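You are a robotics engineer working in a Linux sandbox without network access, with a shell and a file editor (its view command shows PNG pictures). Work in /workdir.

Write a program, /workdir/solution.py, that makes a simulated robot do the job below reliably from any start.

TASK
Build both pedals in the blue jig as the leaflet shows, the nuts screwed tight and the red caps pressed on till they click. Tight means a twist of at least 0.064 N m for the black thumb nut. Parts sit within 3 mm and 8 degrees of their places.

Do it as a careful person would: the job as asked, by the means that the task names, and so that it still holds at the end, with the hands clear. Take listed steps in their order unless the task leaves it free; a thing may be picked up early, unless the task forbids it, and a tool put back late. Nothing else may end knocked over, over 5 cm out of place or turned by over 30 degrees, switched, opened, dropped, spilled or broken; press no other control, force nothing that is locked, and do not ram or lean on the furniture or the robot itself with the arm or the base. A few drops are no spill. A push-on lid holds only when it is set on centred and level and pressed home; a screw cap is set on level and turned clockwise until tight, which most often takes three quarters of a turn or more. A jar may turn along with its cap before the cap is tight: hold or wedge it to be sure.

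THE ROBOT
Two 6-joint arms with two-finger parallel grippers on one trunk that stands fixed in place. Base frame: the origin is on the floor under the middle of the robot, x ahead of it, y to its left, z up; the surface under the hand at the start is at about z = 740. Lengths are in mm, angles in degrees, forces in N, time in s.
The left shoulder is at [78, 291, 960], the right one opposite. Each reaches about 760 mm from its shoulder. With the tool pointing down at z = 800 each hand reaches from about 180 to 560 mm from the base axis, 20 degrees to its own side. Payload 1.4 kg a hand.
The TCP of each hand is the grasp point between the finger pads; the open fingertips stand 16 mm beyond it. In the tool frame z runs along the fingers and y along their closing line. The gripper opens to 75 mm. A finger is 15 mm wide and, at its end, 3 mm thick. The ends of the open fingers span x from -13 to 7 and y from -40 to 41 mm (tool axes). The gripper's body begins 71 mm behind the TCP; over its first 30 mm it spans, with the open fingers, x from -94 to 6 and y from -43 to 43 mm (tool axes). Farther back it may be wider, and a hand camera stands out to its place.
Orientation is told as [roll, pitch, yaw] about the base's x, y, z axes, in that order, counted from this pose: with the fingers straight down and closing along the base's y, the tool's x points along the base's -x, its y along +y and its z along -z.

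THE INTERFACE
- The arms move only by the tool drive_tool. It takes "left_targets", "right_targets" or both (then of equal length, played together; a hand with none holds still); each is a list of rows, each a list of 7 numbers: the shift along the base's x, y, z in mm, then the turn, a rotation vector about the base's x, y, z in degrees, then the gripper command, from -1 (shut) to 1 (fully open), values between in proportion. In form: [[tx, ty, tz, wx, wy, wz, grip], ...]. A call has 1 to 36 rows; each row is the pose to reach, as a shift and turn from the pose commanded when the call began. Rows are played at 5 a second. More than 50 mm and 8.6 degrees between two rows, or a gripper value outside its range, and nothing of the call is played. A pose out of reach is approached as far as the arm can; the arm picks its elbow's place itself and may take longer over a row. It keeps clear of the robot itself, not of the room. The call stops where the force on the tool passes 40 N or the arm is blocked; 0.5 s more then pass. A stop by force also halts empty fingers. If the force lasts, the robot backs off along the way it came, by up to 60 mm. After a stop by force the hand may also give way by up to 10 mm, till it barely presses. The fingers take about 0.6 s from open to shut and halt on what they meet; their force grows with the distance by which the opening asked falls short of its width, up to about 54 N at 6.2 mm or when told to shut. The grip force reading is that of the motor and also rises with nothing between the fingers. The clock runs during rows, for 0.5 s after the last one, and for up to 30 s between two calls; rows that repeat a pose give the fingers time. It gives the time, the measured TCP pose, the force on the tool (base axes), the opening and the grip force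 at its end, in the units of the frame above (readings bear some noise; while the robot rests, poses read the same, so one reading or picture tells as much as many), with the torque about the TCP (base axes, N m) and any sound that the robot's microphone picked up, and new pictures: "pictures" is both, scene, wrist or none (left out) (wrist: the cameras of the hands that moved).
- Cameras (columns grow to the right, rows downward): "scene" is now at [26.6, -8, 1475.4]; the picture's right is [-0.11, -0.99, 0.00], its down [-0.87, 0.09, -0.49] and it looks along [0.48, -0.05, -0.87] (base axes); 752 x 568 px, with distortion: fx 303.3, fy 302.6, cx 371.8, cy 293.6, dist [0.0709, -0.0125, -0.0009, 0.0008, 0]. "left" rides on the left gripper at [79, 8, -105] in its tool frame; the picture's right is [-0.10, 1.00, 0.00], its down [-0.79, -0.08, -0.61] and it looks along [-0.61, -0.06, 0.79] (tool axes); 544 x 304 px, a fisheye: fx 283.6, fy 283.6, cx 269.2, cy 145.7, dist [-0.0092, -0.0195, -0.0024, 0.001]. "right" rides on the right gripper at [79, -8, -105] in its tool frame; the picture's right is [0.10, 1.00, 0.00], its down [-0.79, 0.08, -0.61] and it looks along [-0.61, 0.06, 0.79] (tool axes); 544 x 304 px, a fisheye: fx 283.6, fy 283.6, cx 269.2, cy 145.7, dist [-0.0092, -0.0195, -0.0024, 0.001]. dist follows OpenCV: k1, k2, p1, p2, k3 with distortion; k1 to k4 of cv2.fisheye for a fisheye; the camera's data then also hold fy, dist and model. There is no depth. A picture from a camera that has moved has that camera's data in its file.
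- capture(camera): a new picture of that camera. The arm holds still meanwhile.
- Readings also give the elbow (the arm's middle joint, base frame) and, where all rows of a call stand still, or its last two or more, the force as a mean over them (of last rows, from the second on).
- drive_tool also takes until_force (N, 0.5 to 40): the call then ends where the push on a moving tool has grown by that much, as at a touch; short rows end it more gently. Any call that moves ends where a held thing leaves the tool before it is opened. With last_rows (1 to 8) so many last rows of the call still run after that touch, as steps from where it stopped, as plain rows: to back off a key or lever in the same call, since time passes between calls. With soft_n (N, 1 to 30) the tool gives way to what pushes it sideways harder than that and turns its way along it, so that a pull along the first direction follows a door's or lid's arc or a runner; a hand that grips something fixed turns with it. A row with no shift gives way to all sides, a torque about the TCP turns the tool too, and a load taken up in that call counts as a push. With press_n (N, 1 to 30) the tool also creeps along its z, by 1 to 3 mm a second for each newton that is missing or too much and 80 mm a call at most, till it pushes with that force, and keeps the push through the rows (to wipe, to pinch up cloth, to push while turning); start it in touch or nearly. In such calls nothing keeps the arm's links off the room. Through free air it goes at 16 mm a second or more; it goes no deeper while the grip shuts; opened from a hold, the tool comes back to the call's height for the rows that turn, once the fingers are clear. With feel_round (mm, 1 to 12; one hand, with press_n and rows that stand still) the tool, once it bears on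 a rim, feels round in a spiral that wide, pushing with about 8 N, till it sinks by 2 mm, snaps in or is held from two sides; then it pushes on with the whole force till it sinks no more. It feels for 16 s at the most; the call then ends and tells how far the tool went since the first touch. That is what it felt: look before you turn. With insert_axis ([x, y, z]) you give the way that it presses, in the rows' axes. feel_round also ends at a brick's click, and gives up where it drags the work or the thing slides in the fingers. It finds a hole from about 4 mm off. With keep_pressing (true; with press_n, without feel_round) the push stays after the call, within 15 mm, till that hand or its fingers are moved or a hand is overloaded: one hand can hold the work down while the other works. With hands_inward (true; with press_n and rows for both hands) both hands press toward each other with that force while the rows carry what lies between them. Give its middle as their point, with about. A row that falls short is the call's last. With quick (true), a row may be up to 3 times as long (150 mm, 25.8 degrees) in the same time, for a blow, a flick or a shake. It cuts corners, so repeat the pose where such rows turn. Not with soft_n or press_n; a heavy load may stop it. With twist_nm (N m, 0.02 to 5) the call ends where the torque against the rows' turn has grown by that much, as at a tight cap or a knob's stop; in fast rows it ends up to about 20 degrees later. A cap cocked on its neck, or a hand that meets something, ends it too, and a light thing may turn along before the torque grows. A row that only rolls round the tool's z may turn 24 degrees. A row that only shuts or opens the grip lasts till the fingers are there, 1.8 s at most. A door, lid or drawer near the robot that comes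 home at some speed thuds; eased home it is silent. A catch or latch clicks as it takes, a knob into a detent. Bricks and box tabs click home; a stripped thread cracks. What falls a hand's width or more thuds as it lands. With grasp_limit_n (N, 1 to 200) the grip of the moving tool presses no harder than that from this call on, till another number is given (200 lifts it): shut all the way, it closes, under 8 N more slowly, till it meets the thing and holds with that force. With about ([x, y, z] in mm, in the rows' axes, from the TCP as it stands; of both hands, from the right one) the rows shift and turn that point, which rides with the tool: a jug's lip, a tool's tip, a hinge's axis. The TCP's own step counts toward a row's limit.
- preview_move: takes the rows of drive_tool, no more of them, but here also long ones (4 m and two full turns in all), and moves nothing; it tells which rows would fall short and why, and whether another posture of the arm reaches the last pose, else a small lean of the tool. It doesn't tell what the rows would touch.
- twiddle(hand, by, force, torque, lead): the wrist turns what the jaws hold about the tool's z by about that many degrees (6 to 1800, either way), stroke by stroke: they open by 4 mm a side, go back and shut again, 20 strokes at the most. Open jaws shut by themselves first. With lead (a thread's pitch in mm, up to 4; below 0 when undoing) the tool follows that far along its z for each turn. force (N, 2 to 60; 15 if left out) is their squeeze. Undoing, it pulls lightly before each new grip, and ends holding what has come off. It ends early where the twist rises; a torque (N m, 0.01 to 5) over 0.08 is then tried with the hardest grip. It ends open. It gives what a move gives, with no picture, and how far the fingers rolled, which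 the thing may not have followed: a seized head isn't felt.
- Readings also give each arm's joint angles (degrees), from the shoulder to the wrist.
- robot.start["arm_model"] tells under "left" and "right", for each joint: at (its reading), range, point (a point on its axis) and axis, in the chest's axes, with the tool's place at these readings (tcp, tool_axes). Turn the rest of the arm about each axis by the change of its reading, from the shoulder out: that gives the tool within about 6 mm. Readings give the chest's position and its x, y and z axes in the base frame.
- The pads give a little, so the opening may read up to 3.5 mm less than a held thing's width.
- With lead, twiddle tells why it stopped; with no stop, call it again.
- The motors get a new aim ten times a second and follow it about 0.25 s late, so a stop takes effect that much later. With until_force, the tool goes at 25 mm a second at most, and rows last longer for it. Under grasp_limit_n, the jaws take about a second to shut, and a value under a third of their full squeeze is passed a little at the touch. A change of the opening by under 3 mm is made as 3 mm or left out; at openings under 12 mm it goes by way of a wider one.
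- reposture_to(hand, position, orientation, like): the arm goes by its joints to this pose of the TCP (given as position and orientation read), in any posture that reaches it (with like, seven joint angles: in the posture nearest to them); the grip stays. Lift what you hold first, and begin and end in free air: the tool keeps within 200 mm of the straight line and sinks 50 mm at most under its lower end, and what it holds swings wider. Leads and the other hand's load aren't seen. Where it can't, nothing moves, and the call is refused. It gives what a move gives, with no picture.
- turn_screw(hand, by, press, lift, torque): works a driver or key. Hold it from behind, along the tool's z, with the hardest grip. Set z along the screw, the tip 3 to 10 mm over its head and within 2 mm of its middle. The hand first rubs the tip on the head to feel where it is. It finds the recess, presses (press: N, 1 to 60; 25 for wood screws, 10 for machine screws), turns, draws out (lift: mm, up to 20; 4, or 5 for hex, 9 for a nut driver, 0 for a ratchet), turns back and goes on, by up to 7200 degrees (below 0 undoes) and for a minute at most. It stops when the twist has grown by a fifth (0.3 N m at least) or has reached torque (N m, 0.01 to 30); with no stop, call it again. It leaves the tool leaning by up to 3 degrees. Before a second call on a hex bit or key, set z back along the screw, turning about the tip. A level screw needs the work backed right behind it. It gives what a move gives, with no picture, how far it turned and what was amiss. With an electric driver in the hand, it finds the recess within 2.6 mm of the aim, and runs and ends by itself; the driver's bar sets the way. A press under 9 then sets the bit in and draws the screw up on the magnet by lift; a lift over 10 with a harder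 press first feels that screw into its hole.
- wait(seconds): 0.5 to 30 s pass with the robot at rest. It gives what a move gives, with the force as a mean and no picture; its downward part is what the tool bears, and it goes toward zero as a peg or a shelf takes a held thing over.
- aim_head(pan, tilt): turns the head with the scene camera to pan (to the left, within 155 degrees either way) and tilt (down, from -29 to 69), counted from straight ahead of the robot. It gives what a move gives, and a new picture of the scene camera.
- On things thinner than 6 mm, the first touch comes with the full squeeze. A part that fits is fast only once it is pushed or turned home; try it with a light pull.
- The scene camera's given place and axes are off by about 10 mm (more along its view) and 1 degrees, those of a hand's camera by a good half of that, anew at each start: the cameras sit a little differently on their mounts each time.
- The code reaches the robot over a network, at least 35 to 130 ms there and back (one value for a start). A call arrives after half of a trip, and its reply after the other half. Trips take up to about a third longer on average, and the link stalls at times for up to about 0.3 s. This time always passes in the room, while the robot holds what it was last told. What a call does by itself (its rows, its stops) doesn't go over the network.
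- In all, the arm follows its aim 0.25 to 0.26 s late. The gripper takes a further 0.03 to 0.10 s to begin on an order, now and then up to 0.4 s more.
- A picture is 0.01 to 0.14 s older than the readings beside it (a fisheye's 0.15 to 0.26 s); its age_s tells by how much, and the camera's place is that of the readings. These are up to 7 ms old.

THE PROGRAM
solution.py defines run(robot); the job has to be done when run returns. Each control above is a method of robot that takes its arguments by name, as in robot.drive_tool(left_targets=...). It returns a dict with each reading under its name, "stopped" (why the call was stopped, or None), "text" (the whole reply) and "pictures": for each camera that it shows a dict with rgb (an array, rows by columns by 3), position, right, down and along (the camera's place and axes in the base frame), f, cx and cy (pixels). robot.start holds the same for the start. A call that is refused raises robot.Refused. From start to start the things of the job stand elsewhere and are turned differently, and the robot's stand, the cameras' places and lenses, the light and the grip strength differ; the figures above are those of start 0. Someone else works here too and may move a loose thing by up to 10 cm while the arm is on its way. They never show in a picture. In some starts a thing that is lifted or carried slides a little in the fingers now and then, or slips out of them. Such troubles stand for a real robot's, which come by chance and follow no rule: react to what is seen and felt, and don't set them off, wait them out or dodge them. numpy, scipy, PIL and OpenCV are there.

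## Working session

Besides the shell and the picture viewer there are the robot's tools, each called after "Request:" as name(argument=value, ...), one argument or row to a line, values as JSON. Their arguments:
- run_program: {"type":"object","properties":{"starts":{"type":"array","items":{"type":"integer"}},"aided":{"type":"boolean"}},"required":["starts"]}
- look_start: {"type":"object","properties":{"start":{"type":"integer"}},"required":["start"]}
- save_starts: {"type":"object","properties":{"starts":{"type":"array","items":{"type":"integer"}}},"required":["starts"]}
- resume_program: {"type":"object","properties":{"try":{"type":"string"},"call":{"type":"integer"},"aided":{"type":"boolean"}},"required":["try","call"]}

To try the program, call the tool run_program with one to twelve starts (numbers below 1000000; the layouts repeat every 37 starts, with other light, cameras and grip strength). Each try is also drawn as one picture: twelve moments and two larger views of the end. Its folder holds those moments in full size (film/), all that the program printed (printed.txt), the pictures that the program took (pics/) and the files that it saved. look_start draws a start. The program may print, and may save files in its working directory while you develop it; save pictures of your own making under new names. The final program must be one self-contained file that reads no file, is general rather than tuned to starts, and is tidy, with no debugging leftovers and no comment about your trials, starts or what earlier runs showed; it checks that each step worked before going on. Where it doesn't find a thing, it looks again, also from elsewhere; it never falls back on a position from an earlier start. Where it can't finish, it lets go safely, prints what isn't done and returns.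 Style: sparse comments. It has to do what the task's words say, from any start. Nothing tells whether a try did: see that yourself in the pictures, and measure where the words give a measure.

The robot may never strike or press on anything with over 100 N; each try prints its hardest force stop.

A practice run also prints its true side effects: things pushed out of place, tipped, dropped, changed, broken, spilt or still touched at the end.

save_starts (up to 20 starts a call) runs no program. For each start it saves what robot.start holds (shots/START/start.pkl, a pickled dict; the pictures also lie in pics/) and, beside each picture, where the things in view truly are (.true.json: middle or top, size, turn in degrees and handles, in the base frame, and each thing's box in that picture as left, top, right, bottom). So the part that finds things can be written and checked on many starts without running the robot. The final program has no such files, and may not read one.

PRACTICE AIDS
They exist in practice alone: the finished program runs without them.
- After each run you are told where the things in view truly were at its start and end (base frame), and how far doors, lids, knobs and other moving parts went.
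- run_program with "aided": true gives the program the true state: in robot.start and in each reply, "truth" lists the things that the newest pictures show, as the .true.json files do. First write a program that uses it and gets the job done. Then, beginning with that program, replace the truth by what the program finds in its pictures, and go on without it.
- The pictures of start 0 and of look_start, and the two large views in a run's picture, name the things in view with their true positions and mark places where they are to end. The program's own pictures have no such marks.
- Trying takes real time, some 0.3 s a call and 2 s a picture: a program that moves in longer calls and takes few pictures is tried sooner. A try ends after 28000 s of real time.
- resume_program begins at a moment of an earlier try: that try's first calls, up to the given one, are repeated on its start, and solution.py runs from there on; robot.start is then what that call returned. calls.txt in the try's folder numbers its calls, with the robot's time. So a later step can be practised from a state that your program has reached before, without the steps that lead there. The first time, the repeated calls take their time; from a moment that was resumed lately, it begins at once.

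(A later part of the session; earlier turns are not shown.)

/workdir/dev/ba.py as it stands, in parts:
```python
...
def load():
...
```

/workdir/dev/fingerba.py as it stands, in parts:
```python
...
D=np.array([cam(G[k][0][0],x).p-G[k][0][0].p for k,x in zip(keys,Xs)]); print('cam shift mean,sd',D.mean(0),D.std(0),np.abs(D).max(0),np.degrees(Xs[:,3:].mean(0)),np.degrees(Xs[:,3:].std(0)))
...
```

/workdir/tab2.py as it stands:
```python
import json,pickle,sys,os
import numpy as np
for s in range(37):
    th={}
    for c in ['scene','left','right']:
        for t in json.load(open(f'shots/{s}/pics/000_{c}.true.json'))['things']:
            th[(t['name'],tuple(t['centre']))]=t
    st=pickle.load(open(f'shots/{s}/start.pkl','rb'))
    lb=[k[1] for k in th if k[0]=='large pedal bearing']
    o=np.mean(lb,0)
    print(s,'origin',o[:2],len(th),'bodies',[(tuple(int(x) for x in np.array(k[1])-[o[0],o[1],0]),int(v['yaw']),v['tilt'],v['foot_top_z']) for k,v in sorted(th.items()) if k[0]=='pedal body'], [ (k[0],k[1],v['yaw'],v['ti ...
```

```bash
cd /workdir && cat src/b_vision.py && cat dev/model0.py
```

```text
class Thing:
    """A rigid set of solids. With a hand, its pose is told in that hand's tool frame, else in the board's."""

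    def __init__(self, kind, solids, pose=None, cov=None):
        self.kind, self.solids = kind, solids
        self.pose = pose or Pose()
        self.cov = cov
        self.hand = None
        self.trusted = True


class View:
    """A picture with its lens. The camera sits at `mount` on a carrier (tool or head) that stands at `pose`."""

    def __init__(self, picture, pose, mount=None, cov=None, hand=None):
        self.rgb = picture['rgb']
        self.f = np.array([picture['f'], picture.get('fy', picture['f'])])
        self.c = np.array([picture['cx'], picture['cy']])
        self.dist = np.array(picture.get('dist', np.zeros(5)), float)
        self.fisheye = picture.get('model') == 'fisheye'
        self.pose, self.mount, self.cov, self.hand = pose, mount or Pose(), cov, hand
        self.image = self.rgb.astype(np.float32)
        self.light = (self.image / 255) ** GAMMA
        self.size = np.array(self.rgb.shape[1::-1])
        self.cast = np.zeros(3)
        self.riders = []
        self.slopes = {}

    @property
    def camera(self):
        return self.pose @ self.mount

    def pixels(self, q):
        d = self.dist
        if self.fisheye:
            r = np.hypot(q[..., 0], q[..., 1]) + 1e-9
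            t = np.arctan2(r, q[..., 2])
            s = np.minimum(t * t, 2.0)
            t = t * (1 + s * (d[0] + s * (d[1] + s * (d[2] + s * d[3]))))
            return q[..., :2] * (t / r)[..., None] * self.f + self.c
        m = q[..., :2] / np.maximum(q[..., 2:], 1e-3)
        return self.bend(m) * self.f + self.c

    def bend(self, m):
        k1, k2, p1, p2, k3 = self.dist
        x, y = m[..., 0], m[..., 1]
        s = np.minimum(x * x + y * y, 3.0)
        k = 1 + s * (k1 + s * (k2 + s * k3))
        return np.stack([x * k + 2 * p1 * x * y + p2 * (s + 2 * x * x),
                         y * k + 2 * p2 * x * y + p1 * (s + 2 * y * y)], -1)

    def project(self, points):
        return self.pixels(self.camera.local(np.asarray(points, float)))

    def rays(self, uv):
        m, d = (np.asarray(uv, float) - self.c) / self.f, self.dist
        if self.fisheye:
            t = seen = np.hypot(m[..., 0], m[..., 1]) + 1e-12
            for _ in range(8):
                s = np.minimum(t * t, 2.0)
                t = seen / (1 + s * (d[0] + s * (d[1] + s * (d[2] + s * d[3]))))
            q = np.concatenate([m * (np.sin(t) / seen)[..., None], np.cos(t)[..., None]], -1)
        else:
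            flat = m
            for _ in range(8):
                flat = flat + m - self.bend(flat)
            q = unit(np.concatenate([flat, np.ones_like(flat[..., :1])], -1))
        return q @ self.camera.R.T

    def at_height(self, uv, z):
        eye, rays = self.camera.p, self.rays(uv)
        return eye + rays * ((z - eye[2]) / np.minimum(rays[..., 2], -1e-3))[..., None]

    def inside(self, uv, margin=3):
        ok = ((uv > margin) & (uv < self.size - 1 - margin)).all(-1)
        return ok & (np.linalg.norm((uv - self.c) / self.f, axis=-1) < (0.97 if self.fisheye else 1.6))

    def place(self, thing):
        return self.pose @ thing.pose if thing.hand is not None and thing.hand is self.hand else where(thing)

    def gradients(self, blur):
        if blur not in self.slopes:
            soft = cv2.GaussianBlur(tint(self.image).astype(np.float32), (0, 0), blur)
            self.slopes[blur] = np.concatenate(np.gradient(soft, axis=(1, 0)), -1) * 2.5 * np.hypot(blur, 1)
        return self.slopes[blur]


def where(thing):
    return thing.pose if thing.hand is None else thing.hand.pose @ thing.pose


GAMMA = 2.2
OPPONENT = np.array([[0.3, 0.45, 0.25], [1.3, -1.3, 0], [0.65, 0.65, -1.3]])


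def tint(rgb):
    """Brightness and two hues, on a log scale."""
    return np.log(rgb + 12.0) @ OPPONENT.T


def sample(image, uv):
    uv = np.asarray(uv, np.float32)
    flat = uv.reshape(-1, 2)
    x, y = np.clip(flat, 0, np.array(image.shape[1::-1]) - 1.001).T
    i, j = y.astype(int), x.astype(int)
    a, b = (x - j)[:, None], (y - i)[:, None]
    image = image.reshape(image.shape[0], image.shape[1], -1)
    out = (image[i, j] * (1 - a) + image[i, j + 1] * a) * (1 - b) + (image[i + 1, j] * (1 - a) + image[i + 1, j + 1] * a) * b
    return out.reshape(uv.shape[:-1] + (-1,))


def trace(view, things, rays):
    """Depth, expected colour, stuff and owner of what each ray meets first."""
    eye = view.camera.p
    depth, up = np.full(len(rays), np.inf), np.zeros(len(rays))
    stuff, owner = np.zeros(len(rays), int), np.full(len(rays), -1)
    for n, thing in enumerate(things):
        pose = view.place(thing)
        e = pose.local(eye)
        for solid in thing.solids:
            to = pose.R @ (solid.centre - e)
            far = to @ to - solid.radius ** 2
            i = np.flatnonzero(rays @ to > np.sqrt(far)) if far > 0 else np.arange(len(rays))
            if len(i):
                t, normal, s = solid.cast(e, rays[i] @ pose.R)
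                hit = t < depth[i]
                i = i[hit]
                depth[i], up[i], stuff[i], owner[i] = t[hit], normal[hit] @ pose.R[2], s[hit], n
    light = np.clip(up, 0, 1)[:, None]
    return depth, COLOURS[stuff, 0] * light + COLOURS[stuff, 1] * (1 - light), stuff, owner


class Edges:
    """The edges that a view should show: where, which way, and the colours expected on their two sides."""

    FIELDS = 'owner solid index step local points uv normal first second sure'.split()

    def __init__(self, view, things, only=None, spacing=4.0, faint=0.2):
        camera, parts = view.camera, []
        for n, thing in enumerate(things):
            if not thing.trusted if only is None else thing not in only:
                continue
            pose = view.place(thing)
            eye = pose.local(camera.p)
            ahead = camera.axis @ pose.R
            for k, solid in enumerate(thing.solids):
                to = solid.centre - eye
                if solid.seen and to @ ahead > 0.35 * np.linalg.norm(to) - 1.4 * solid.radius:
                    reach = max(np.linalg.norm(to), 0.9 * solid.radius)
                    step = 1.5 ** np.round(np.log(spacing * reach / view.f[0]) / np.log(1.5))
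                    step *= 2 if solid.radius > 100 else 1
                    local, tangents, ok = solid.outline(eye, step)
                    i = np.flatnonzero(ok)
                    parts.append((0 * i + n, 0 * i + k, i, 0 * i + step, local[i], pose @ local[i], tangents[i] @ pose.R.T))
        parts = parts or [(np.zeros(0, int),) * 4 + (np.zeros((0, 3)),) * 3]
        self.owner, self.solid, self.index, self.step, self.local, self.points, tangents = map(np.concatenate, zip(*parts))
        self.uv = view.project(self.points)
        along = view.project(self.points + 0.1 * tangents) - self.uv
        self.normal = unit(along)[:, ::-1] * (1, -1)
        reach = np.linalg.norm(self.points - camera.p, axis=1)
        self.keep(view.inside(self.uv) & (np.linalg.norm(along, axis=1) * reach > 0.015 * view.f[0]))
        reach = np.linalg.norm(self.points - camera.p, axis=1)
        offsets = np.array([-1.6, -0.25, 0.25, 1.6])[:, None, None]
        rays = view.rays(self.uv + offsets * self.normal).reshape(-1, 3)
        depth, colour, stuff, owner = (a.reshape((4, -1) + a.shape[1:]) for a in trace(view, things, rays))
        colour = tint(colour)
        self.first, self.second = colour[0], colour[3]
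        self.sure = np.stack([stuff[0] != OTHER, stuff[3] != OTHER], 1)
        slack = 1.0 + reach / view.f[0]
        visible = (depth[1:3].max(0) > reach - slack) & (depth[1:3].min(0) > reach - 4 * slack)
        visible &= (owner[1] == self.owner) | (owner[2] == self.owner)
        contrast = np.linalg.norm(colour[2] - colour[1], axis=1)
        clean = np.linalg.norm(colour[0] - colour[1], axis=1) + np.linalg.norm(colour[3] - colour[2], axis=1) < 0.6 * contrast
        self.keep(visible & clean & ((contrast > faint) | ~self.sure.all(1)) & self.sure.any(1))

    def keep(self, mask):
        for name in self.FIELDS:
            if hasattr(self, name):
                setattr(self, name, getattr(self, name)[mask])

    def find(self, view, reach):
        """Looks across each edge; gives how far off it shows (px) and how well it matches (0 to 1)."""
        s = np.arange(-reach - 2.5, reach + 2.6, 0.5)
        line = self.uv[:, None] + s[:, None] * self.normal[:, None]
        aside = self.normal[:, None, ::-1] * (0.9, -0.9)
        rgb = (sample(view.image, line) + sample(view.image, line + aside) + sample(view.image, line - aside)) / 3
        colour = tint(rgb) - view.cast
        before, after = colour[:, :-8], colour[:, 8:]
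        light = sum(sample(view.light, line + k * aside) for k in (-1, 0, 1)) / 3
        jump = after - before
        size = np.linalg.norm(jump, axis=2)
        expected = np.where(self.sure[:, 1:, None], self.second[:, None], after) - np.where(self.sure[:, :1, None], self.first[:, None], before)
        score = np.maximum(0, (unit(jump) * unit(expected)).sum(2)) ** 2 * size / (size + 0.3 * np.linalg.norm(expected, axis=2) + 0.06)
        for seen, wanted, sure in ((before, self.first, self.sure[:, :1]), (after, self.second, self.sure[:, 1:])):
            miss = (((seen - wanted[:, None]) / (0.9, 0.4, 0.4)) ** 2).sum(2) / (1 + 0.25 * (expected ** 2).sum(2))
            score = score * np.where(sure, 1 / (1 + 0.5 * miss), 0.8)
        way = (light[:, 8:] - light[:, :-8]) / (light[:, 8:] + light[:, :-8] + 0.004)
        whole = ((light[:, 8:] - light[:, :-8]) * way).sum(2)
        rise = light[:, 3:] - light[:, :-3]
        rise = (rise[:, 1:] + rise[:, :-1]) / 2
        left, middle, right = ((rise[:, k:k + size.shape[1]] * way).sum(2) for k in (1, 2, 3))
        peak = (middle >= left) & (middle > right) & (middle > 0.25 * whole)
        s = s[4:-4]
        best = (score * peak * np.exp(-0.5 * (s / (0.9 * reach)) ** 2)).argmax(1)
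        i = np.arange(len(best)), best
        fine = 0.25 * (left[i] - right[i]) / np.minimum(left[i] - 2 * middle[i] + right[i], -1e-6)
        return s[best] + np.clip(fine, -0.25, 0.25), (score * peak)[i]


def image_motion(view, edges, things, free):
    """How each edge point moves in the picture (2 x n) for small motions of the free views and things."""
    camera = view.camera
    q = camera.local(edges.points)
    slope = np.stack([view.pixels(q + 0.01 * d) - edges.uv for d in np.eye(3)], -1) * 100 @ camera.R.T
    J = np.zeros((len(q), 2, 6 * len(free)))
    riding = np.array([t.hand is not None and t.hand is view.hand for t in things])[edges.owner]
    for k, item in enumerate(free):
        if item is view:
            i, sign, origin, axes = ~riding, -1, view.pose.p, np.eye(3)
        elif item in things:
            i, sign, origin = edges.owner == things.index(item), 1, view.place(item).p
            axes = view.place(item).R @ item.pose.R.T
        else:
            continue
        arm = (edges.points[i] - origin)[:, None]
        J[i, :, 6 * k:6 * k + 6] = sign * np.concatenate([slope[i] @ axes, np.cross(arm, slope[i]) @ axes], -1)
    return J


def search(view, things, item, only=None, blurs=(5, 3.5, 2.5, 1.5), count=700):
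    """Coarse placing of a view or a thing within its uncertainty, by trying many poses on a blurred picture."""
    edges = Edges(view, things, only, spacing=6, faint=0.35)
    if len(edges.uv) < 12:
        return
    rng = np.random.default_rng(1)
    edges.keep(rng.permutation(len(edges.uv))[:350])
    J = image_motion(view, edges, things, [item])
    known = edges.sure.all(1)
    jump = edges.second - edges.first
    wanted = (edges.normal[:, :, None] * (unit(jump) / np.clip(0.6 * np.linalg.norm(jump, axis=1), 0.3, 0.8)[:, None])[:, None])
    wanted = (wanted.reshape(-1, 6) * known[:, None]).astype(np.float32)
    information = np.linalg.inv(item.cov)
    mean, cov = np.zeros(6), item.cov
    size = np.sqrt(np.einsum('nia,ab,nib->n', J, cov, J).mean())
    for blur in [b for b in (8, 8, 5, 5, 3, 3, 2, 1.5) if b < max(size, 2.1)]:
        tries = mean + rng.standard_normal((count, 6)) @ np.linalg.cholesky(cov).T
        uv = np.clip(edges.uv + (tries @ J.reshape(-1, 6).T).reshape(count, -1, 2) + 0.5, 0, view.size - 1).astype(int)
        match = np.einsum('tnc,nc->tn', view.gradients(blur)[uv[..., 1], uv[..., 0]], wanted)
        score = np.clip(match, -0.3, 1).sum(1) / max(known.sum(), 20) - 0.002 * np.einsum('ta,ab,tb->t', tries, information, tries)
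        elite = tries[np.argsort(-score)[:count // 20]]
        mean, cov = elite.mean(0), 1.3 * np.cov(elite.T) + 0.03 * cov
    item.pose = item.pose.moved(mean)


def fit(views, things, free, only=None, reaches=(6, 3, 2), start=None, noise=0.55):
    """Moves the free views and things till their edges lie on the pictures'. Gives each thing's share of edges found."""
    start = start or [item.pose for item in free]
    prior = np.zeros((6 * len(free),) * 2)
    for k, item in enumerate(free):
        prior[6 * k:6 * k + 6, 6 * k:6 * k + 6] = np.linalg.inv(item.cov)
    for reach in reaches:
        rows, misses, weights, owners = [], [], [], []
        for view in views:
            scene = things + view.riders
            edges = Edges(view, scene, only)
            miss, weight = edges.find(view, reach)
            rows.append(np.einsum('ni,nia->na', edges.normal, image_motion(view, edges, scene, free)))
            misses.append(miss)
            weights.append(np.clip((weight - 0.08) / 0.35, 0, 1))
            owners += [scene[n] for n in edges.owner]
            view.edges, view.miss, view.weight = edges, miss, weights[-1]
        J, miss, weight = np.vstack(rows), np.concatenate(misses), np.concatenate(weights)
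        offset = np.concatenate([item.pose.minus(first) for item, first in zip(free, start)] + [np.zeros(0)])
        x = np.zeros(len(offset))
        for scale in np.geomspace(reach, max(0.6, reach / 4), 6):
            w = weight / (1 + ((miss - J @ x) / scale) ** 2) ** 2 / noise ** 2
            information = prior + (J.T * w) @ J
            x = np.linalg.solve(information, J.T @ (w * miss) - prior @ offset)
        for k, item in enumerate(free):
            item.pose = item.pose.moved(x[6 * k:6 * k + 6])
    cov = np.linalg.inv(information)
    for k, item in enumerate(free):
        item.fitted = cov[6 * k:6 * k + 6, 6 * k:6 * k + 6]
    found = np.minimum(1, 2 * weight) * (np.abs(miss - J @ x) < 1.0)
    tally = {}
    for thing, f in zip(owners, found):
        tally.setdefault(thing, []).append(f)
    for thing in things + [r for view in views for r in view.riders]:
        thing.shown = len(tally.get(thing, ()))
        thing.found = float(np.mean(tally.get(thing, 0.0)))
    return float(found.mean()) if len(found) else 0.0


def balance(view, things):
    """Finds the picture's colour cast from the wood of the board."""
    uv = np.stack(np.meshgrid(*(np.arange(8, n, 14.0) for n in view.size)), -1).reshape(-1, 2)
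    _, colour, stuff, _ = trace(view, things + view.riders, view.rays(uv))
    wood = (stuff == WOOD) & view.inside(uv)
    if wood.sum() > 25:
        view.cast = np.median(tint(sample(view.image, uv[wood])) - tint(colour[wood]), 0)
    return wood.sum() > 25
OTHER, WOOD, MAT, BLUE, SOCKET, WHITE, STAND, GREEN, BRASS, STEEL, ALLOY, DARK, RED, AMBER, BLACK, SEALRED, FINGER = range(17)
COLOURS = np.array([
    [(120, 120, 120), (120, 120, 120)],
    [(200, 170, 120), (110, 90, 60)],
    [(95, 120, 95), (95, 120, 95)],
    [(55, 105, 140), (30, 62, 82)],
    [(15, 35, 50), (15, 35, 50)],
    [(240, 238, 228), (165, 155, 135)],
    [(150, 115, 70), (72, 50, 25)],
    [(45, 145, 70), (28, 90, 40)],
    [(205, 160, 45), (150, 105, 20)],
    [(170, 168, 165), (105, 92, 72)],
    [(200, 200, 200), (135, 123, 100)],
    [(35, 32, 28), (35, 32, 28)],
    [(220, 55, 45), (165, 35, 25)],
    [(250, 165, 70), (205, 115, 30)],
    [(55, 55, 55), (28, 26, 24)],
    [(215, 65, 70), (215, 65, 70)],
    [(50, 48, 46), (45, 42, 38)]], float)
D=dict(bx0=-40,bx1=222,by=320,mat=740,jx=153,jy=65,jhx=35,jhy=125,jz=772,hex=18,px0=13,px1=21,py=37,pw=3,pz=794,
 rs_l=8,rs_b=5,rs_g=9,rs_s=6.5,rs_n=6,stz=762,
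 rl=10.5,rb=6.5,rg=11.5,rs=8.5,rn=8,hl=7,hb=8,hg=4,hs=6,hn=12,il=6.2,ib=4.2,ig=6.2,is_=4.2,in_=3,
 fx=88,fy0=165,fy1=220,fa=7,fb=3.5,fh=60,ha=10.5,hb_=7,hz=768,
 sx=103,sy=280,sr=13,sz=764,s_hex=17,s_h0=10,s_h1=19,s_r0=6,s_z1=28,s_z2=90,s_r1=4,s_z3=110,s_r2=3,
 tx=180,ty=215,tr=12,tz=756,tpr=10,tpz=760,
 b_R=13,b_r=10.5,b_z0=10,b_z1=16,b_z2=60,b_z3=66,b_z4=76,b_lip=11,b_cb=8.8,b_cz=74,b_in=6.5,
 b_ax=6,b_a0=8,b_a1=14,b_a2=60,b_a3=66,b_y0=31,b_y1=43.5,b_x=9.5,b_c0=4,b_c1=70,b_wy0=33.5,b_wy1=41.5,b_wx=7.5,b_lx=5,
 c_r=13,c_h=28,c_h1=23,c_r1=10.5)
def board(D):
    d=type('d',(),D); s=[box((d.bx0,d.bx1),(-d.by,d.by),(d.mat,752),WOOD),box((-90,370),(-365,365),(730,d.mat),MAT,False)]
    r=3
    poly=[(d.jx+a*(d.jhx-u),b*(d.jhy-v)) for a in(1,-1) for b in(1,-1) for u,v in((0,r),(r,0))]
    s.append(prism(poly,(752,d.jz),BLUE))
    for sd in(1,-1):
        s.append(prism(hexagon(d.hex,d.jx,sd*d.jy),(d.jz-.3,d.jz+.02),SOCKET))
        for a in(1,-1):
            for b in(1,-1): s.append(box((d.jx+a*d.px0,d.jx+a*d.px1),(sd*d.jy+b*d.py-d.pw,sd*d.jy+b*d.py+d.pw),(d.jz,d.pz),WHITE))
        for y,r in((45,d.rs_l),(100,d.rs_b),(155,d.rs_g),(210,d.rs_s),(265,d.rs_n)): s.append(Turned([(0,752),(r,752),(r,d.stz),(0,d.stz)],STAND,(0,sd*y)))
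        for y in(d.fy0,d.fy1): s.append(box((d.fx-d.ha,d.fx+d.ha),(sd*y-d.hb_,sd*y+d.hb_),(752,d.hz),STAND))
        s.append(Turned([(0,752),(d.sr,752),(d.sr,d.sz),(0,d.sz)],STAND,(d.sx,sd*d.sy)))
        s.append(Turned([(0,752),(d.tr,752),(d.tr,d.tz),(d.tpr,d.tz),(d.tpr,d.tpz),(0,d.tpz)],STAND,(d.tx,sd*d.ty)))
    return s
def ring(r,i,h,stuff,face=None):
    if face is None: return [Turned([(i,0),(r,0),(r,h),(i,h),(i,0)],stuff)]
    return [Turned([(i,0),(r,0),(r,h),(r-1.3,h,face),(i+1.3,h),(i,h),(i,0)],stuff)]
def parts(D):
    d=type('d',(),D); P={}
    P['large']=ring(d.rl,d.il,d.hl,STEEL,DARK);P['bush']=ring(d.rb,d.ib,d.hb,BRASS);P['seal']=ring(d.rg,d.ig,d.hg,GREEN)
    P['small']=ring(d.rs,d.is_,d.hs,STEEL,SEALRED);P['nut']=ring(d.rn,d.in_,d.hn,BLACK)
    P['reflector']=[box((-d.fa,d.fa),(-d.fb,d.fb),(0,d.fh),AMBER)]
    P['spindle']=[prism(hexagon(d.s_hex),(d.s_h0,d.s_h1),STEEL),Turned([(0,d.s_h1),(d.s_r0,d.s_h1),(d.s_r0,d.s_z1),(d.s_r1,d.s_z2),(d.s_r1,d.s_z3),(d.s_r2,d.s_z3),(d.s_r2,120),(0,120)],STEEL)]
    b=[Turned([(10.8,0),(d.b_R,0),(d.b_R,d.b_z0),(d.b_r,d.b_z1),(d.b_r,d.b_z2),(d.b_R,d.b_z3),(d.b_R,d.b_z4),(d.b_lip,d.b_z4),(d.b_lip,80),(d.b_cb,80),(d.b_cb,d.b_cz),(d.b_in,d.b_cz,DARK),(d.b_in,7),(10.8,7),(10.8,0)],ALLOY)]
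    for s in(1,-1):
        for z in((d.b_a0,d.b_a1),(d.b_a2,d.b_a3)): b.append(box((-d.b_ax,d.b_ax),(s*10,s*d.b_y0),z,ALLOY))
        z=(d.b_c0,d.b_c1)
        b.append(box((-d.b_x,d.b_x),(s*d.b_y0,s*d.b_wy0),z,ALLOY))
        for a in(1,-1):
            b.append(box((a*d.b_wx,a*d.b_x),(s*d.b_wy0,s*d.b_wy1),z,ALLOY)); b.append(box((a*d.b_lx,a*d.b_x),(s*d.b_wy1,s*d.b_y1),z,ALLOY))
    P['body']=b
    P['cap']=[Turned([(0,d.c_h-2),(d.c_r-2,d.c_h-2),(d.c_r-2,0),(d.c_r,0),(d.c_r,d.c_h1),(d.c_r1,d.c_h),(0,d.c_h)],RED)]
    return P
def homes(D):
    d=type('d',(),D); H=[]
    for s in(1,-1):
        H+=[(k,(0,s*y,d.stz)) for k,y in(('large',45),('bush',100),('seal',155),('small',210),('nut',265))]
        H+=[('reflector',(d.fx,s*y,752)) for y in(d.fy0,d.fy1)]+[('spindle',(d.sx,s*d.sy,754))]
    return H
def fingers(gap):
    S=[]
    for s in(1,-1):
        m=np.array([1,s,1]);o=np.array([0,s*gap/2,0])
        S.append(Block(np.array([(7,-.8,12.1),(7,1.5,12.1),(-3.7,-.8,12.1),(-3.7,1.5,12.1),(7,-.8,-14.7),(7,6.2,-14.7),(-27,-.5,-14.7),(-27,2,-14.7)])*m+o,FINGER,False))
        S.append(Block(np.array([(7,-.8,-14.7),(7,6.2,-14.7),(-27,-.5,-14.7),(-27,2,-14.7),(7,23,-51),(7,23,-62),(7,0,-62),(-60,0,-48),(-60,20,-55),(-60,0,-62),(-60,23,-62)])*m+o,FINGER,False))
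    S.append(box((-94,7),(gap/2-36,gap/2+23),(-70,-58),FINGER,False)); S.append(box((-94,5),(-43,43),(-101,-70),FINGER,False))
    return S
```

```bash
cd /workdir && cat solution.py dev/base.py dev/geo.py dev/ba.py dev/fingerba.py; python3 -c "
import pickle; D=pickle.load(open('dev/D.pkl','rb')); print({k:round(float(v),2) for k,v in D.items()})"; python3 tab2.py
```

```text
import numpy as np, pickle, cv2
from scipy.spatial.transform import Rotation as Rot
R0=np.diag([-1.,1.,-1.])
def ori2R(o): return Rot.from_euler('xyz',o,degrees=True).as_matrix()@R0
def R2ori(R): return Rot.from_matrix(R@R0).as_euler('xyz',degrees=True)
class Bot:
    def __init__(s,robot):
        s.r=robot; s.st=robot.start; s.grip={'left':1.,'right':1.}; s.log=[]
    def pose(s,h): return np.array(s.st[h+'_position'],float),ori2R(s.st[h+'_orientation'])
    def rows(s,h,p,o,grip=None,step=30,astep=7):
        p0,Ra=s.pose(h); d=np.array(p,float)-p0
        R=ori2R(o) if np.ndim(o)==1 else o
        w=Rot.from_matrix(R@Ra.T).as_rotvec(degrees=True)
        n=int(max(1,np.ceil(np.linalg.norm(d)/step),np.ceil(np.linalg.norm(w)/astep)))
        if grip is not None: s.grip[h]=grip
        return [[*map(float,d*k/n),*map(float,w*k/n),s.grip[h]] for k in range(1,n+1)]
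    def go(s,h,p,o=(0,0,0),grip=None,step=30,fix=1,**kw):
        for i in range(1+fix):
            rows=s.rows(h,p,o,grip,step)
            s.st=s.r.drive_tool(**{h+'_targets':rows},**kw)
            P,R=s.pose(h)
            print(h,'go',np.round(p,1),np.round(o,1) if np.ndim(o)==1 else '','->',P,s.st[h+'_orientation'],s.st[h+'_contact_force'],s.st['stopped'],s.st['time'])
            if s.st['stopped']: break
    def snap(s,c,tag=''):
        r=s.r.capture(camera=c)
        rec=dict(tag=tag,cam=c,pic=r['pictures'][c],truth=r.get('truth'),st={k:v for k,v in s.st.items() if k not in('pictures','truth')})
        s.log.append(rec)
        pickle.dump(rec,open(f'snap_{len(s.log):03d}_{tag}.pkl','wb'))
        return r
def run(robot):
    b=Bot(robot)
    lb=[t['centre'] for t in robot.start['truth'] if t['name']=='large pedal bearing']
    O=np.r_[np.mean(lb,0)[:2],0]
    b.go('right',[260,-480,1000],fix=0)
    def hp(psi,th):
        return Rot.from_euler('z',psi,degrees=True).as_matrix()@Rot.from_euler('y',-th,degrees=True).as_matrix()@R0
    def at(x,y,z,psi,th,tag=None,h='left',grip=None):
        b.go(h,O+[x,y,z],hp(psi,th),fix=0,step=25,grip=grip)
        if tag:
            b.st=robot.drive_tool(**{h+'_targets':[[0,0,0,0,0,0,b.grip[h]]]*2})
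            b.snap(h,tag)
    for g in (1,.3,-.4,-1):
        at(40,60,900,0,0,f'fing',grip=g)
    at(40,60,900,0,0,grip=1)
    at(20,100,800,0,0,'rings')
    at(20,100,790,0,-15,'rings')
    at(0,100,790,0,35,'rings')
    at(20,200,790,0,-15,'rings')
    at(20,250,790,0,-20,'rings')
    at(0,240,785,0,40,'rings')
    at(0,150,800,-40,20,'rings')
    at(20,80,900,0,0)
    at(60,190,900,0,20,'refl')
    at(50,190,830,0,30,'refl')
    at(50,270,900,0,30,'spin')
    at(70,280,880,0,45,'spin')
    at(70,280,800,0,45,'spin')
    at(70,280,900,0,30)
    at(120,280,900,0,0,'spin')
    at(140,200,900,0,0,'body')
    at(160,215,860,0,30,'body')
    at(150,215,850,0,50,'body')
    at(200,215,865,0,0,'body')
    at(200,215,865,60,0,'body')
    at(180,230,865,90,-20,'body')
    at(180,190,865,-70,10,'body')
    at(150,65,870,0,20,'jig')
    at(150,65,820,0,10,'jig')
    at(120,65,800,0,40,'jig')
    at(150,40,820,-40,10,'jig')
    at(150,65,830,60,0,'jig')
    at(150,0,830,-30,25,'jig')
    at(100,100,930,0,0)
    b.go('left',[330,90,950],hp(-80,45),fix=0)
    for k,(p,R) in enumerate([([330,-10,930],hp(0,0)),([330,-10,930],hp(0,45)),([330,-10,930],hp(90,0)),([330,-10,930],hp(-60,0))]):
        b.go('right',p,R,fix=1,grip=0.); b.snap('left','other'); b.snap('scene','other')
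import numpy as np, pickle, cv2
from scipy.spatial.transform import Rotation as Rot
R0=np.diag([-1.,1.,-1.])
def ori2R(o): return Rot.from_euler('xyz',o,degrees=True).as_matrix()@R0
def R2ori(R): return Rot.from_matrix(R@R0).as_euler('xyz',degrees=True)
class Bot:
    def __init__(s,robot):
        s.r=robot; s.st=robot.start; s.grip={'left':1.,'right':1.}; s.log=[]
    def pose(s,h): return np.array(s.st[h+'_position'],float),ori2R(s.st[h+'_orientation'])
    def rows(s,h,p,o,grip=None,step=30,astep=7):
        p0,Ra=s.pose(h); d=np.array(p,float)-p0
        R=ori2R(o) if np.ndim(o)==1 else o
        w=Rot.from_matrix(R@Ra.T).as_rotvec(degrees=True)
        n=int(max(1,np.ceil(np.linalg.norm(d)/step),np.ceil(np.linalg.norm(w)/astep)))
        if grip is not None: s.grip[h]=grip
        return [[*map(float,d*k/n),*map(float,w*k/n),s.grip[h]] for k in range(1,n+1)]
    def go(s,h,p,o=(0,0,0),grip=None,step=30,fix=1,**kw):
        for i in range(1+fix):
            rows=s.rows(h,p,o,grip,step)
            s.st=s.r.drive_tool(**{h+'_targets':rows},**kw)
            P,R=s.pose(h)
            print(h,'go',np.round(p,1),np.round(o,1) if np.ndim(o)==1 else '','->',P,s.st[h+'_orientation'],s.st[h+'_contact_force'],s.st['stopped'],s.st['time'])
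            if s.st['stopped']: break
    def snap(s,c,tag=''):
        r=s.r.capture(camera=c)
        rec=dict(tag=tag,cam=c,pic=r['pictures'][c],truth=r.get('truth'),st={k:v for k,v in s.st.items() if k not in('pictures','truth')})
        s.log.append(rec)
        pickle.dump(rec,open(f'snap_{len(s.log):03d}_{tag}.pkl','wb'))
        return r
import numpy as np, pickle, cv2
from scipy.spatial.transform import Rotation as Rot
from scipy.optimize import least_squares
R0=np.diag([-1.,1.,-1.])
def ori2R(o): return Rot.from_euler('xyz',o,degrees=True).as_matrix()@R0
def R2ori(R): return Rot.from_matrix(R@R0).as_euler('xyz',degrees=True)
def rv(v): return cv2.Rodrigues(np.asarray(v,float))[0]
def logR(R): return cv2.Rodrigues(R)[0].ravel()
class Cam:
    def __init__(s,p):
        s.p=np.array(p['position'],float); R=np.array([p['right'],p['down'],p['along']],float).T
        u,_,v=np.linalg.svd(R); s.R=u@v
        s.f=np.array([p['f'],p['fy']]); s.c=np.array([p['cx'],p['cy']]); s.d=np.array(p['dist'],float); s.fish=p['model']=='fisheye'
        s.rgb=p.get('rgb')
    def moved(s,x):
        import copy; c=copy.copy(s); c.p=s.p+x[:3]; c.R=rv(x[3:6])@s.R; return c
    def proj(s,P):
        q=(np.asarray(P,float)-s.p)@s.R
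        if s.fish:
            r=np.hypot(q[...,0],q[...,1])+1e-9; t=np.arctan2(r,q[...,2]); t2=t*t
            td=t*(1+t2*(s.d[0]+t2*(s.d[1]+t2*(s.d[2]+t2*s.d[3]))))
            return q[...,:2]*(td/r)[...,None]*s.f+s.c
        x=q[...,0]/q[...,2];y=q[...,1]/q[...,2];r2=x*x+y*y;k1,k2,p1,p2,k3=s.d
        k=1+r2*(k1+r2*(k2+r2*k3))
        return np.stack([x*k+2*p1*x*y+p2*(r2+2*x*x),y*k+p1*(r2+2*y*y)+2*p2*x*y],-1)*s.f+s.c
    def ray(s,uv):
        m=(np.asarray(uv,float)-s.c)/s.f
        if s.fish:
            td=np.hypot(m[...,0],m[...,1])+1e-12;t=td.copy()
            for _ in range(12):
                t2=t*t;t=td/(1+t2*(s.d[0]+t2*(s.d[1]+t2*(s.d[2]+t2*s.d[3]))))
            q=np.concatenate([m*(np.sin(t)/td)[...,None],np.cos(t)[...,None]],-1)
        else:
            x,y=m[...,0].copy(),m[...,1].copy();k1,k2,p1,p2,k3=s.d
            for _ in range(12):
                r2=x*x+y*y;k=1+r2*(k1+r2*(k2+r2*k3))
                x,y=(m[...,0]-2*p1*x*y-p2*(r2+2*x*x))/k,(m[...,1]-p1*(r2+2*y*y)-2*p2*x*y)/k
            q=np.stack([x,y,np.ones_like(x)],-1);q/=np.linalg.norm(q,axis=-1,keepdims=True)
        return q@s.R.T
    def onz(s,uv,z):
        d=s.ray(uv); return s.p+d*((z-s.p[2])/d[...,2])[...,None]
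class Arm:
    def __init__(s,m,chest=(0,0,960)):
        i=[0,1,3,4,5,6]
        s.at=np.radians(np.array(m['at'])[i]); s.lim=np.radians(np.array(m['range'])[i]); s.pt=np.array(m['point'])[i]+chest
        s.ax=np.array(m['axis'])[i]; s.ax/=np.linalg.norm(s.ax,axis=1,keepdims=True)
        s.tcp=np.array(m['tcp'])+chest; u,_,v=np.linalg.svd(np.array(m['tool_axes']).T); s.R=u@v
    def fk(s,q,jac=False):
        R=np.eye(3);t=np.zeros(3);A=[];P=[]
        for k in range(6):
            A.append(R@s.ax[k]);P.append(R@s.pt[k]+t)
            r=rv(s.ax[k]*(q[k]-s.at[k])); t=t+R@(s.pt[k]-r@s.pt[k]); R=R@r
        p=R@s.tcp+t
        if not jac: return p,R@s.R
        A=np.array(A);P=np.array(P)
        return p,R@s.R,np.vstack([np.cross(A,p-P).T,A.T]),P
    def ik(s,p,R,q=None,margin=0.03):
        q=(s.at if q is None else q).copy()
        lo,hi=s.lim[:,0]+margin,s.lim[:,1]-margin
        for i in range(60):
            P,Q,J,_=s.fk(q,True); e=np.r_[p-P,200*logR(R@Q.T)]; J[3:]*=200
            if np.linalg.norm(e)<0.05: break
            dq=np.linalg.solve(J.T@J+25*np.eye(6),J.T@e); dq*=min(1,0.3/np.abs(dq).max())
            q=np.clip(q+dq,lo,hi)
        return q,np.linalg.norm(e)
import sys,pickle,glob,json,os,time
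for f in ['src/a_geometry.py','dev/model0.py','src/b_vision.py']: exec(open(f).read())
from PIL import Image
from scipy.spatial.transform import Rotation as Rot
np.set_printoptions(precision=2,suppress=True,linewidth=200)
if os.path.exists('dev/D.pkl'): D.update(pickle.load(open('dev/D.pkl','rb')))
R0=np.diag([-1.,1.,-1.])
mounts=pickle.load(open('dev/mounts.pkl','rb'))
class H: pass
def mkview(pic,st,h,start,O):
    tool=Pose(st[h+'_position'],Rot.from_euler('xyz',st[h+'_orientation'],degrees=True).as_matrix()@R0)
    cam=Pose(pic['position'],square(np.array([pic['right'],pic['down'],pic['along']]).T))
    m=tool.inv()@cam; x=mounts[start,h]; m=Pose(x[:3],rot(x[3:]))@m
    hd=H(); v=View(pic,tool.shifted(-O),m,spread(10,3),hd); v.read=v.pose
    f=Thing('fingers',fingers(st[h+'_finger_gap'])); f.hand=hd; v.riders=[f]; v.st=st; v.start=start; v.h=h
    return v
def world(D,truth,O):
    P=parts(D); T=[Thing('board',board(D))]+[Thing(k,P[k],Pose(p)) for k,p in homes(D)]
    for t in truth:
        if t['name']=='pedal body' and t['tilt']==0:
            p=np.array(t['centre'])-O-[0,0,40]
            if abs(p[2]-756)<1: p=(D['tx'],np.sign(p[1])*D['ty'],D['tz'])
            T.append(Thing('body',P['body'],Pose(p,turn(Z,t['yaw']+90)))); T[-1].trusted=abs(p[2]-756)<1
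    return T
def draw(v,sc=3,crop=None):
    im=cv2.resize(v.rgb,None,fx=sc,fy=sc,interpolation=cv2.INTER_CUBIC)
    for u,n,m,w in zip(v.edges.uv,v.edges.normal,v.miss,v.weight):
        c=(0,255,0) if w>.3 and abs(m)<1 else (255,0,255) if w>.3 else (255,0,0)
        cv2.circle(im,tuple(np.round(((u+.5)*sc-.5)*8).astype(int)),9,c,-1,cv2.LINE_AA,3)
    if v.fisheye: im=im[::-1,::-1]
    if crop: im=im[crop[1]*sc:crop[3]*sc,crop[0]*sc:crop[2]*sc]
    return im
def load():
    V=[]
    for run,s in(('004_start0',0),('006_start0',0),('006_start4',4)):
        for f in sorted(glob.glob(f'runs/{run}/snap*')):
            r=pickle.load(open(f,'rb'))
            if r['cam']=='scene' or r['tag'][:4] in('leaf','othe'): continue
            O=np.r_[np.mean([t['centre'] for t in r['truth'] if t['name']=='large pedal bearing'],0)[:2],0]
            if len([t for t in r['truth'] if t['name']=='large pedal bearing'])<2: print('skip',f); continue
            v=mkview(r['pic'],r['st'],r['cam'],s,O); v.truth=r['truth']; v.O=O; v.name=run[2:]+f.split('snap')[1][:-4]; V.append(v)
    return V
if __name__=='__main__':
    V=load(); out=[]
    for v in V:
        T=world(D,v.truth,v.O); t0=time.time()
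        search(v,T+v.riders,v); t1=time.time(); balance(v,T)
        q=fit([v],T,[v],reaches=(9,6,4,3),start=[v.read]); e=v.pose.minus(v.read)
        print(v.name,len(v.miss),round(q,2),e[:3],np.degrees(e[3:]),round(t1-t0,2),round(time.time()-t1,2))
    pickle.dump({v.name:(v.pose.p,v.pose.R) for v in V},open('dev/poses.pkl','wb'))
    ims=[draw(V[i],2) for i in map(int,sys.argv[1:])]
    Image.fromarray(np.vstack([np.hstack(ims[i:i+2]) for i in range(0,len(ims),2)])).save('pics/a.png')
import sys; sys.path.insert(0,'dev')
from geo import *
import glob
from scipy.ndimage import map_coordinates
np.set_printoptions(precision=2,suppress=True,linewidth=200)
groups=[]
def item(pic,st,h):
    c=Cam(pic); p=np.array(st[h+'_position']);R=ori2R(st[h+'_orientation'])
    c.p=(c.p-p)@R;c.R=R.T@c.R
    return c,st[h+'_finger_gap']
G={}
for s in range(37):
    st=pickle.load(open(f'shots/{s}/start.pkl','rb'))
    for h in('left','right'): G[s,h]=[item(st['pictures'][h],st,h)]
for d in glob.glob('runs/005_start*')+glob.glob('runs/006_start*'):
    s=int(d.split('start')[1])
    for f in glob.glob(d+'/snap*'):
        if any(k in f for k in('shut','fing')):
            r=pickle.load(open(f,'rb')); G[s,r['cam']].append(item(r['pic'],r['st'],r['cam']))
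for h in ('left','right'):
    cs=[G[k][0][0] for k in G if k[1]==h]
    print(h,np.mean([c.p for c in cs],0),np.std([c.p for c in cs],0),np.degrees(np.std([logR(c.R@cs[0].R.T) for c in cs],0)), np.std([c.f[0] for c in cs]),np.std([c.c for c in cs],0))
# vertices
V0=np.array([[6,1.8,15.5],[6,6,-10],[6,14,-30],[6,21,-46], [6,0,16],[-4,0,16],[-25,0,-12],[-48,1,-36], [6,-30,-71],[6,0,-71],[6,22.5,-51],[6,22.5,-59]],float)
# segments: a,b,finger sign(0 fixed),inside direction,min gap
SEG=[(0,1,s,[0,-1,0],-1) for s in(1,-1)]+[(1,2,s,[0,-1,0],-1) for s in(1,-1)]+[(2,3,s,[0,-1,0],-1) for s in(1,-1)]+[(4,0,s,[0,0,-1],-1) for s in(1,-1)]
SEG+=[(a,b,s,[0,1,0],40) for a,b in((4,5),(5,6),(6,7)) for s in(1,-1)]+[(8,9,0,[0,0,-1],70),(10,11,-1,[0,-1,0],-1)]
N={0:10,1:8,2:6,4:2,5:10,6:8,8:10,10:3}
def pts(V,gap):
    P=[];T=[];I=[]
    for a,b,s,ins,mg in SEG:
        if gap<mg: continue
        n=N[a]; t=(np.arange(n)+.5)/n
        if a==4 and b==0: t=np.array([.4,.6])
        m=np.array([1,s or 1,1]); o=np.array([0,s*gap/2,0])
        P.append((V[a]+t[:,None]*(V[b]-V[a]))*m+o);T.append(np.tile((V[b]-V[a])*m,(n,1)));I.append(np.tile(np.array(ins)*m,(n,1)))
    return np.vstack(P),np.vstack(T),np.vstack(I)
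def cam(c,x):
    import copy; d=copy.copy(c); r=rv(x[3:]); d.p=r@c.p+x[:3]; d.R=r@c.R; return d
def meas(c,V,gap,K):
    P,T,I=pts(V,gap); u=c.proj(P); t=c.proj(P+1e-3*T)-u; n=t[:,::-1]*[1,-1]; n/=np.linalg.norm(n,axis=1,keepdims=True)
    n*=-np.sign(((c.proj(P+.1*I)-u)*n).sum(1))[:,None]
    s=np.arange(-K-2,K+2.1,.5); L=u[:,None]+s[:,None]*n[:,None]
    g=map_coordinates(c.g,[L[...,1],L[...,0]],order=1,mode='nearest')
    d=g[:,3:]-g[:,:-3]; d=(d[:,1:]+d[:,:-1])/2; s=s[2:-2]
    sc=d/(g[:,:-4]+25); sc[:,0]=sc[:,-1]=-9
    pk=np.zeros_like(d,bool); pk[:,1:-1]=(d[:,1:-1]>=d[:,:-2])&(d[:,1:-1]>d[:,2:])
    k=np.clip((sc*pk).argmax(1),1,len(s)-2); i=np.arange(len(k))
    o=s[k]+np.clip(.25*(d[i,k-1]-d[i,k+1])/np.minimum(d[i,k-1]-2*d[i,k]+d[i,k+1],-1e-6),-.25,.25)
    return u+o[:,None]*n,n,np.clip((sc*pk)[i,k]/.5-.2,0,1)
keys=list(G); Xs=np.zeros((len(keys),6)); V=V0.copy()
for k in keys:
    for c,g in G[k]: c.g=c.rgb.astype(float).max(2)
# coarse
for j,k in enumerate(keys):
    c,gap=G[k][0]; P,T,I=pts(V,gap); g=cv2.GaussianBlur(np.log(c.g+15),(0,0),2); best=-1e9
    u=c.proj(P); n=c.proj(P+.1*I)-u; n/=np.linalg.norm(n,axis=1,keepdims=True)
    rng=np.random.default_rng(0); m=np.zeros(3);sd=np.ones(3)*4.5
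    for it in range(6):
        D=m+rng.standard_normal((400,3))*sd; U=c.proj(P[None]-D[:,None])
        f=lambda U:map_coordinates(g,[U[...,1],U[...,0]],order=1,mode='nearest')
        sc=np.clip(f(U-3*n)-f(U+3*n),-.2,.6).sum(1); e=D[np.argsort(-sc)[:25]]; m=e.mean(0); sd=e.std(0)*1.2+.1
    Xs[j,:3]=m
for it,K in enumerate([6,5,4,3,2,2,2,2]):
    nv=V.size; H=np.zeros((nv+6*len(keys),)*2); b=np.zeros(len(H)); allr=[]
    for j,k in enumerate(keys):
        for c,gap in G[k]:
            cc=cam(c,Xs[j]); u,n,w=meas(cc,V,gap,K); P=pts(V,gap)[0]; u0=cc.proj(P); r=((u-u0)*n).sum(1)
            J=np.zeros((len(r),nv+6))
            for a in range(nv):
                W=V.copy(); W.flat[a]+=.01; J[:,a]=((cc.proj(pts(W,gap)[0])-u0)*n).sum(1)/.01
            for a in range(6):
                x=Xs[j].copy(); e=.01 if a<3 else 1e-4; x[a]+=e; J[:,nv+a]=((cam(c,x).proj(P)-u0)*n).sum(1)/e
            w=w/(1+(r/max(.5,K/2.5))**2)**2/.4**2; idx=np.r_[np.arange(nv),nv+6*j+np.arange(6)]
            H[np.ix_(idx,idx)]+=(J.T*w)@J; b[idx]+=J.T@(w*r); allr.append(r[w>.5])
        # prior on camera place error and turn
        c=G[k][0][0]; A=np.eye(6); A[:3,3:]=np.cross(np.eye(3),c.p).T
        Pm=A.T@np.diag(1/np.r_[[3.5]*3,np.radians([.35]*3)]**2)@A; sl=slice(nv+6*j,nv+6*j+6); H[sl,sl]+=Pm; b[sl]-=Pm@Xs[j]
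    pv=np.ones_like(V)/1.5**2; pv[4,1]=pv[5,1]=1/.3**2
    H[:nv,:nv]+=np.diag(pv.ravel()); b[:nv]-=(pv*(V-V0)).ravel()
    x=np.linalg.solve(H,b); V=V+x[:nv].reshape(-1,3); Xs+=x[nv:].reshape(-1,6)
    r=np.concatenate(allr); print(it,len(r),np.median(np.abs(r))*1.48)
print(V)
D=np.array([cam(G[k][0][0],x).p-G[k][0][0].p for k,x in zip(keys,Xs)]); print('cam shift mean,sd',D.mean(0),D.std(0),np.abs(D).max(0),np.degrees(Xs[:,3:].mean(0)),np.degrees(Xs[:,3:].std(0)))
pickle.dump(dict(zip(keys,Xs)),open('dev/mounts.pkl','wb'))
from PIL import Image
T=[]
for k in [(4,'left'),(8,'right')]:
  for c,gap in G[k][:2] if k[0]==8 else [G[k][i] for i in (0,2)]:
    im=cv2.resize(c.rgb[80:,70:490],None,fx=2,fy=2,interpolation=cv2.INTER_CUBIC)
    for u in cam(c,Xs[keys.index(k)]).proj(pts(V,gap)[0]): cv2.circle(im,tuple(np.round(((u-[70,80]+.5)*2-.5)*8).astype(int)),10,(255,0,255),-1,cv2.LINE_AA,3)
    T.append(im)
Image.fromarray(np.vstack([np.hstack(T[:2]),np.hstack(T[2:])])).save('pics/a.png')
{'bx0': -41.63, 'bx1': 216.44, 'by': 314.07, 'mat': 740.85, 'jx': 149.73, 'jy': 63.98, 'jhx': 31.66, 'jhy': 124.65, 'jz': 772.12, 'hex': 17.41, 'px0': 10.75, 'px1': 16.88, 'py': 36.97, 'pw': 5.0, 'pz': 794.1, 'rs_l': 9.04, 'rs_b': 5.66, 'rs_g': 9.53, 'rs_s': 7.05, 'rs_n': 6.53, 'stz': 762.64, 'rl': 10.61, 'rb': 6.49, 'rg': 11.56, 'rs': 8.54, 'rn': 8.11, 'hl': 6.34, 'hb': 7.42, 'hg': 3.53, 'hs': 5.3, 'hn': 10.44, 'il': 6.01, 'ib': 3.75, 'ig': 6.17, 'is_': 3.62, 'in_': 3.62, 'fx': 87.94, 'fy0': 165.11, 'fy1': 220.0, 'fa': 6.85, 'fb': 3.28, 'fh': 59.67, 'ha': 11.53, 'hb_': 8.07, 'hz': 770.25, 'sx': 102.86, 'sy': 280.01, 'sr': 13.95, 'sz': 764.9, 's_hex': 17.11, 's_h0': 11.35, 's_h1': 20.01, 's_r0': 5.59, 's_z1': 24.07, 's_z2': 89.83, 's_r1': 3.45, 's_z3': 111.08, 's_r2': 2.93, 'tx': 179.64, 'ty':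 214.69, 'tr': 12.8, 'tz': 756.13, 'tpr': 9.66, 'tpz': 761.24, 'b_R': 12.9, 'b_r': 10.1, 'b_z0': 9.09, 'b_z1': 11.71, 'b_z2': 62.08, 'b_z3': 64.34, 'b_z4': 75.92, 'b_lip': 10.4, 'b_cb': 8.63, 'b_cz': 73.75, 'b_in': 6.65, 'b_ax': 6.55, 'b_a0': 6.8, 'b_a1': 12.46, 'b_a2': 57.07, 'b_a3': 63.13, 'b_y0': 30.1, 'b_y1': 43.15, 'b_x': 9.66, 'b_c0': 4.0, 'b_c1': 65.78, 'b_wy0': 33.08, 'b_wy1': 40.66, 'b_wx': 7.34, 'b_lx': 5.1, 'c_r': 13.0, 'c_h': 28.0, 'c_h1': 23.0, 'c_r1': 10.5}
0 origin [332. -25.] 16 bodies [((48, -182, 792), -99, 0, [752.0, 832.0]), ((180, 215, 796), -90, 0, [756.0, 836.0])] []
1 origin [332. -75.] 16 bodies [((-11, -313, 792), -11, 0, [752.0, 832.0]), ((204, 282, 792), 7, 0, [752.0, 832.0])] []
2 origin [432.  75.] 16 bodies [((-72, -249, 780), 70, 0, [740.0, 820.0]), ((279, 295, 754), -90, 89, [739.0, 768.0])] []
3 origin [382. -25.] 16 bodies [((-68, -42, 780), -106, 0, [740.0, 820.0]), ((264, 35, 753), -92, 90, [740.0, 766.0])] []
4 origin [332.  25.] 16 bodies [((155, -181, 793), 140, 7, [748.0, 838.0]), ((180, 215, 796), -90, 0, [756.0, 836.0])] []
5 origin [282. -75.] 16 bodies [((162, 274, 792), -126, 0, [752.0, 832.0]), ((240, -30, 780), -85, 0, [740.0, 820.0])] []
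6 origin [282. -25.] 16 bodies [((58, -289, 792), 104, 0, [752.0, 832.0]), ((260, 322, 753), 123, 90, [740.0, 766.0])] []
7 origin [232. -75.] 16 bodies [((-9, -375, 764), 179, 74, [740.0, 788.0]), ((58, 310, 792), -99, 0, [752.0, 832.0])] []
8 origin [382. -75.] 16 bodies [((116, -340, 780), -17, 0, [740.0, 820.0]), ((264, 228, 756), 122, 95, [736.0, 776.0])] []
9 origin [382.  25.] 16 bodies [((174, -252, 792), 14, 0, [752.0, 832.0]), ((265, 190, 756), -128, 95, [736.0, 776.0])] []
10 origin [282. -25.] 16 bodies [((30, -348, 780), -176, 0, [740.0, 820.0]), ((142, 249, 772), 51, 81, [749.0, 796.0])] [('pedal spindle', (383.0, 258.0, 814.0), -89.0, 3)]
11 origin [382.  25.] 16 bodies [((20, -331, 780), 180, 0, [740.0, 820.0]), ((281, 20, 753), 86, 90, [740.0, 766.0])] []
12 origin [332.  25.] 16 bodies [((130, 193, 792), 99, 0, [752.0, 832.0]), ((243, -161, 780), -104, 0, [740.0, 820.0])] []
13 origin [282.  25.] 16 bodies [((46, 147, 792), 92, 0, [752.0, 832.0]), ((150, -301, 792), 75, 0, [752.0, 832.0])] []
14 origin [332. -25.] 16 bodies [((243, -206, 783), 39, 9, [736.0, 829.0]), ((266, 273, 757), 121, 96, [737.0, 776.0])] []
15 origin [432. -25.] 16 bodies [((146, -359, 756), -27, 95, [736.0, 776.0]), ((216, 143, 766), -162, 90, [737.0, 795.0])] []
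16 origin [382. -25.] 16 bodies [((34, -373, 764), 168, 74, [738.0, 789.0]), ((216, 274, 792), 36, 0, [752.0, 832.0])] []
17 origin [282. -75.] 16 bodies [((175, 265, 792), 41, 0, [752.0, 832.0]), ((270, -172, 756), 125, 94, [736.0, 775.0])] []
18 origin [332. -75.] 16 bodies [((189, 250, 792), 111, 0, [752.0, 832.0]), ((191, -181, 792), -29, 0, [752.0, 832.0])] []
19 origin [382.  25.] 16 bodies [((55, -39, 792), -109, 0, [752.0, 832.0]), ((215, 150, 792), 90, 0, [752.0, 832.0])] []
20 origin [332. -25.] 16 bodies [((46, -40, 792), 98, 0, [752.0, 832.0]), ((160, 231, 792), -178, 0, [752.0, 832.0])] []
21 origin [332. -25.] 16 bodies [((50, -307, 792), 69, 0, [752.0, 832.0]), ((151, 203, 793), 177, 7, [748.0, 838.0])] []
22 origin [432. -25.] 16 bodies [((180, -215, 796), -90, 0, [756.0, 836.0]), ((206, 274, 792), 32, 0, [752.0, 832.0])] []
23 origin [ 282. -125.] 16 bodies [((181, -290, 792), -156, 0, [752.0, 832.0]), ((270, 89, 753), 70, 90, [740.0, 766.0])] []
24 origin [382.  25.] 16 bodies [((187, -257, 793), 120, 7, [748.0, 838.0]), ((241, 227, 783), -170, 9, [736.0, 829.0])] []
25 origin [432.  25.] 16 bodies [((238, 183, 783), 151, 9, [736.0, 830.0]), ((270, -167, 753), -85, 90, [737.0, 769.0])] []
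26 origin [432. -25.] 16 bodies [((-74, -228, 780), 104, 0, [740.0, 820.0]), ((186, 269, 792), -120, 0, [752.0, 832.0])] []
27 origin [332. -75.] 16 bodies [((30, -346, 780), 176, 0, [740.0, 820.0]), ((242, 212, 780), 103, 0, [740.0, 820.0])] []
28 origin [332. -25.] 16 bodies [((159, -186, 793), -54, 7, [748.0, 838.0]), ((204, 260, 792), 11, 0, [752.0, 832.0])] []
29 origin [382.  25.] 16 bodies [((124, -334, 780), 5, 0, [740.0, 820.0]), ((217, 250, 792), 136, 0, [752.0, 832.0])] []
30 origin [432. -75.] 16 bodies [((150, 214, 793), -143, 4, [750.0, 836.0]), ((195, -170, 792), -177, 0, [752.0, 832.0])] []
31 origin [432. -75.] 16 bodies [((183, -287, 792), -58, 0, [752.0, 832.0]), ((188, 310, 792), 115, 0, [752.0, 832.0])] []
32 origin [ 432. -125.] 16 bodies [((167, -254, 792), 1, 0, [752.0, 832.0]), ((216, 273, 792), 59, 0, [752.0, 832.0])] []
33 origin [432. -25.] 16 bodies [((183, 262, 792), 113, 0, [752.0, 832.0]), ((263, -164, 756), -46, 95, [736.0, 777.0])] []
34 origin [382.  25.] 16 bodies [((153, 286, 792), 103, 0, [752.0, 832.0]), ((182, -265, 793), 72, 6, [749.0, 837.0])] []
35 origin [382.  75.] 16 bodies [((147, -204, 792), 47, 0, [752.0, 832.0]), ((211, 224, 792), -101, 0, [752.0, 832.0])] []
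36 origin [ 382. -125.] 16 bodies [((57, 90, 792), -102, 0, [752.0, 832.0]), ((76, -45, 792), 83, 0, [752.0, 832.0])] []
```

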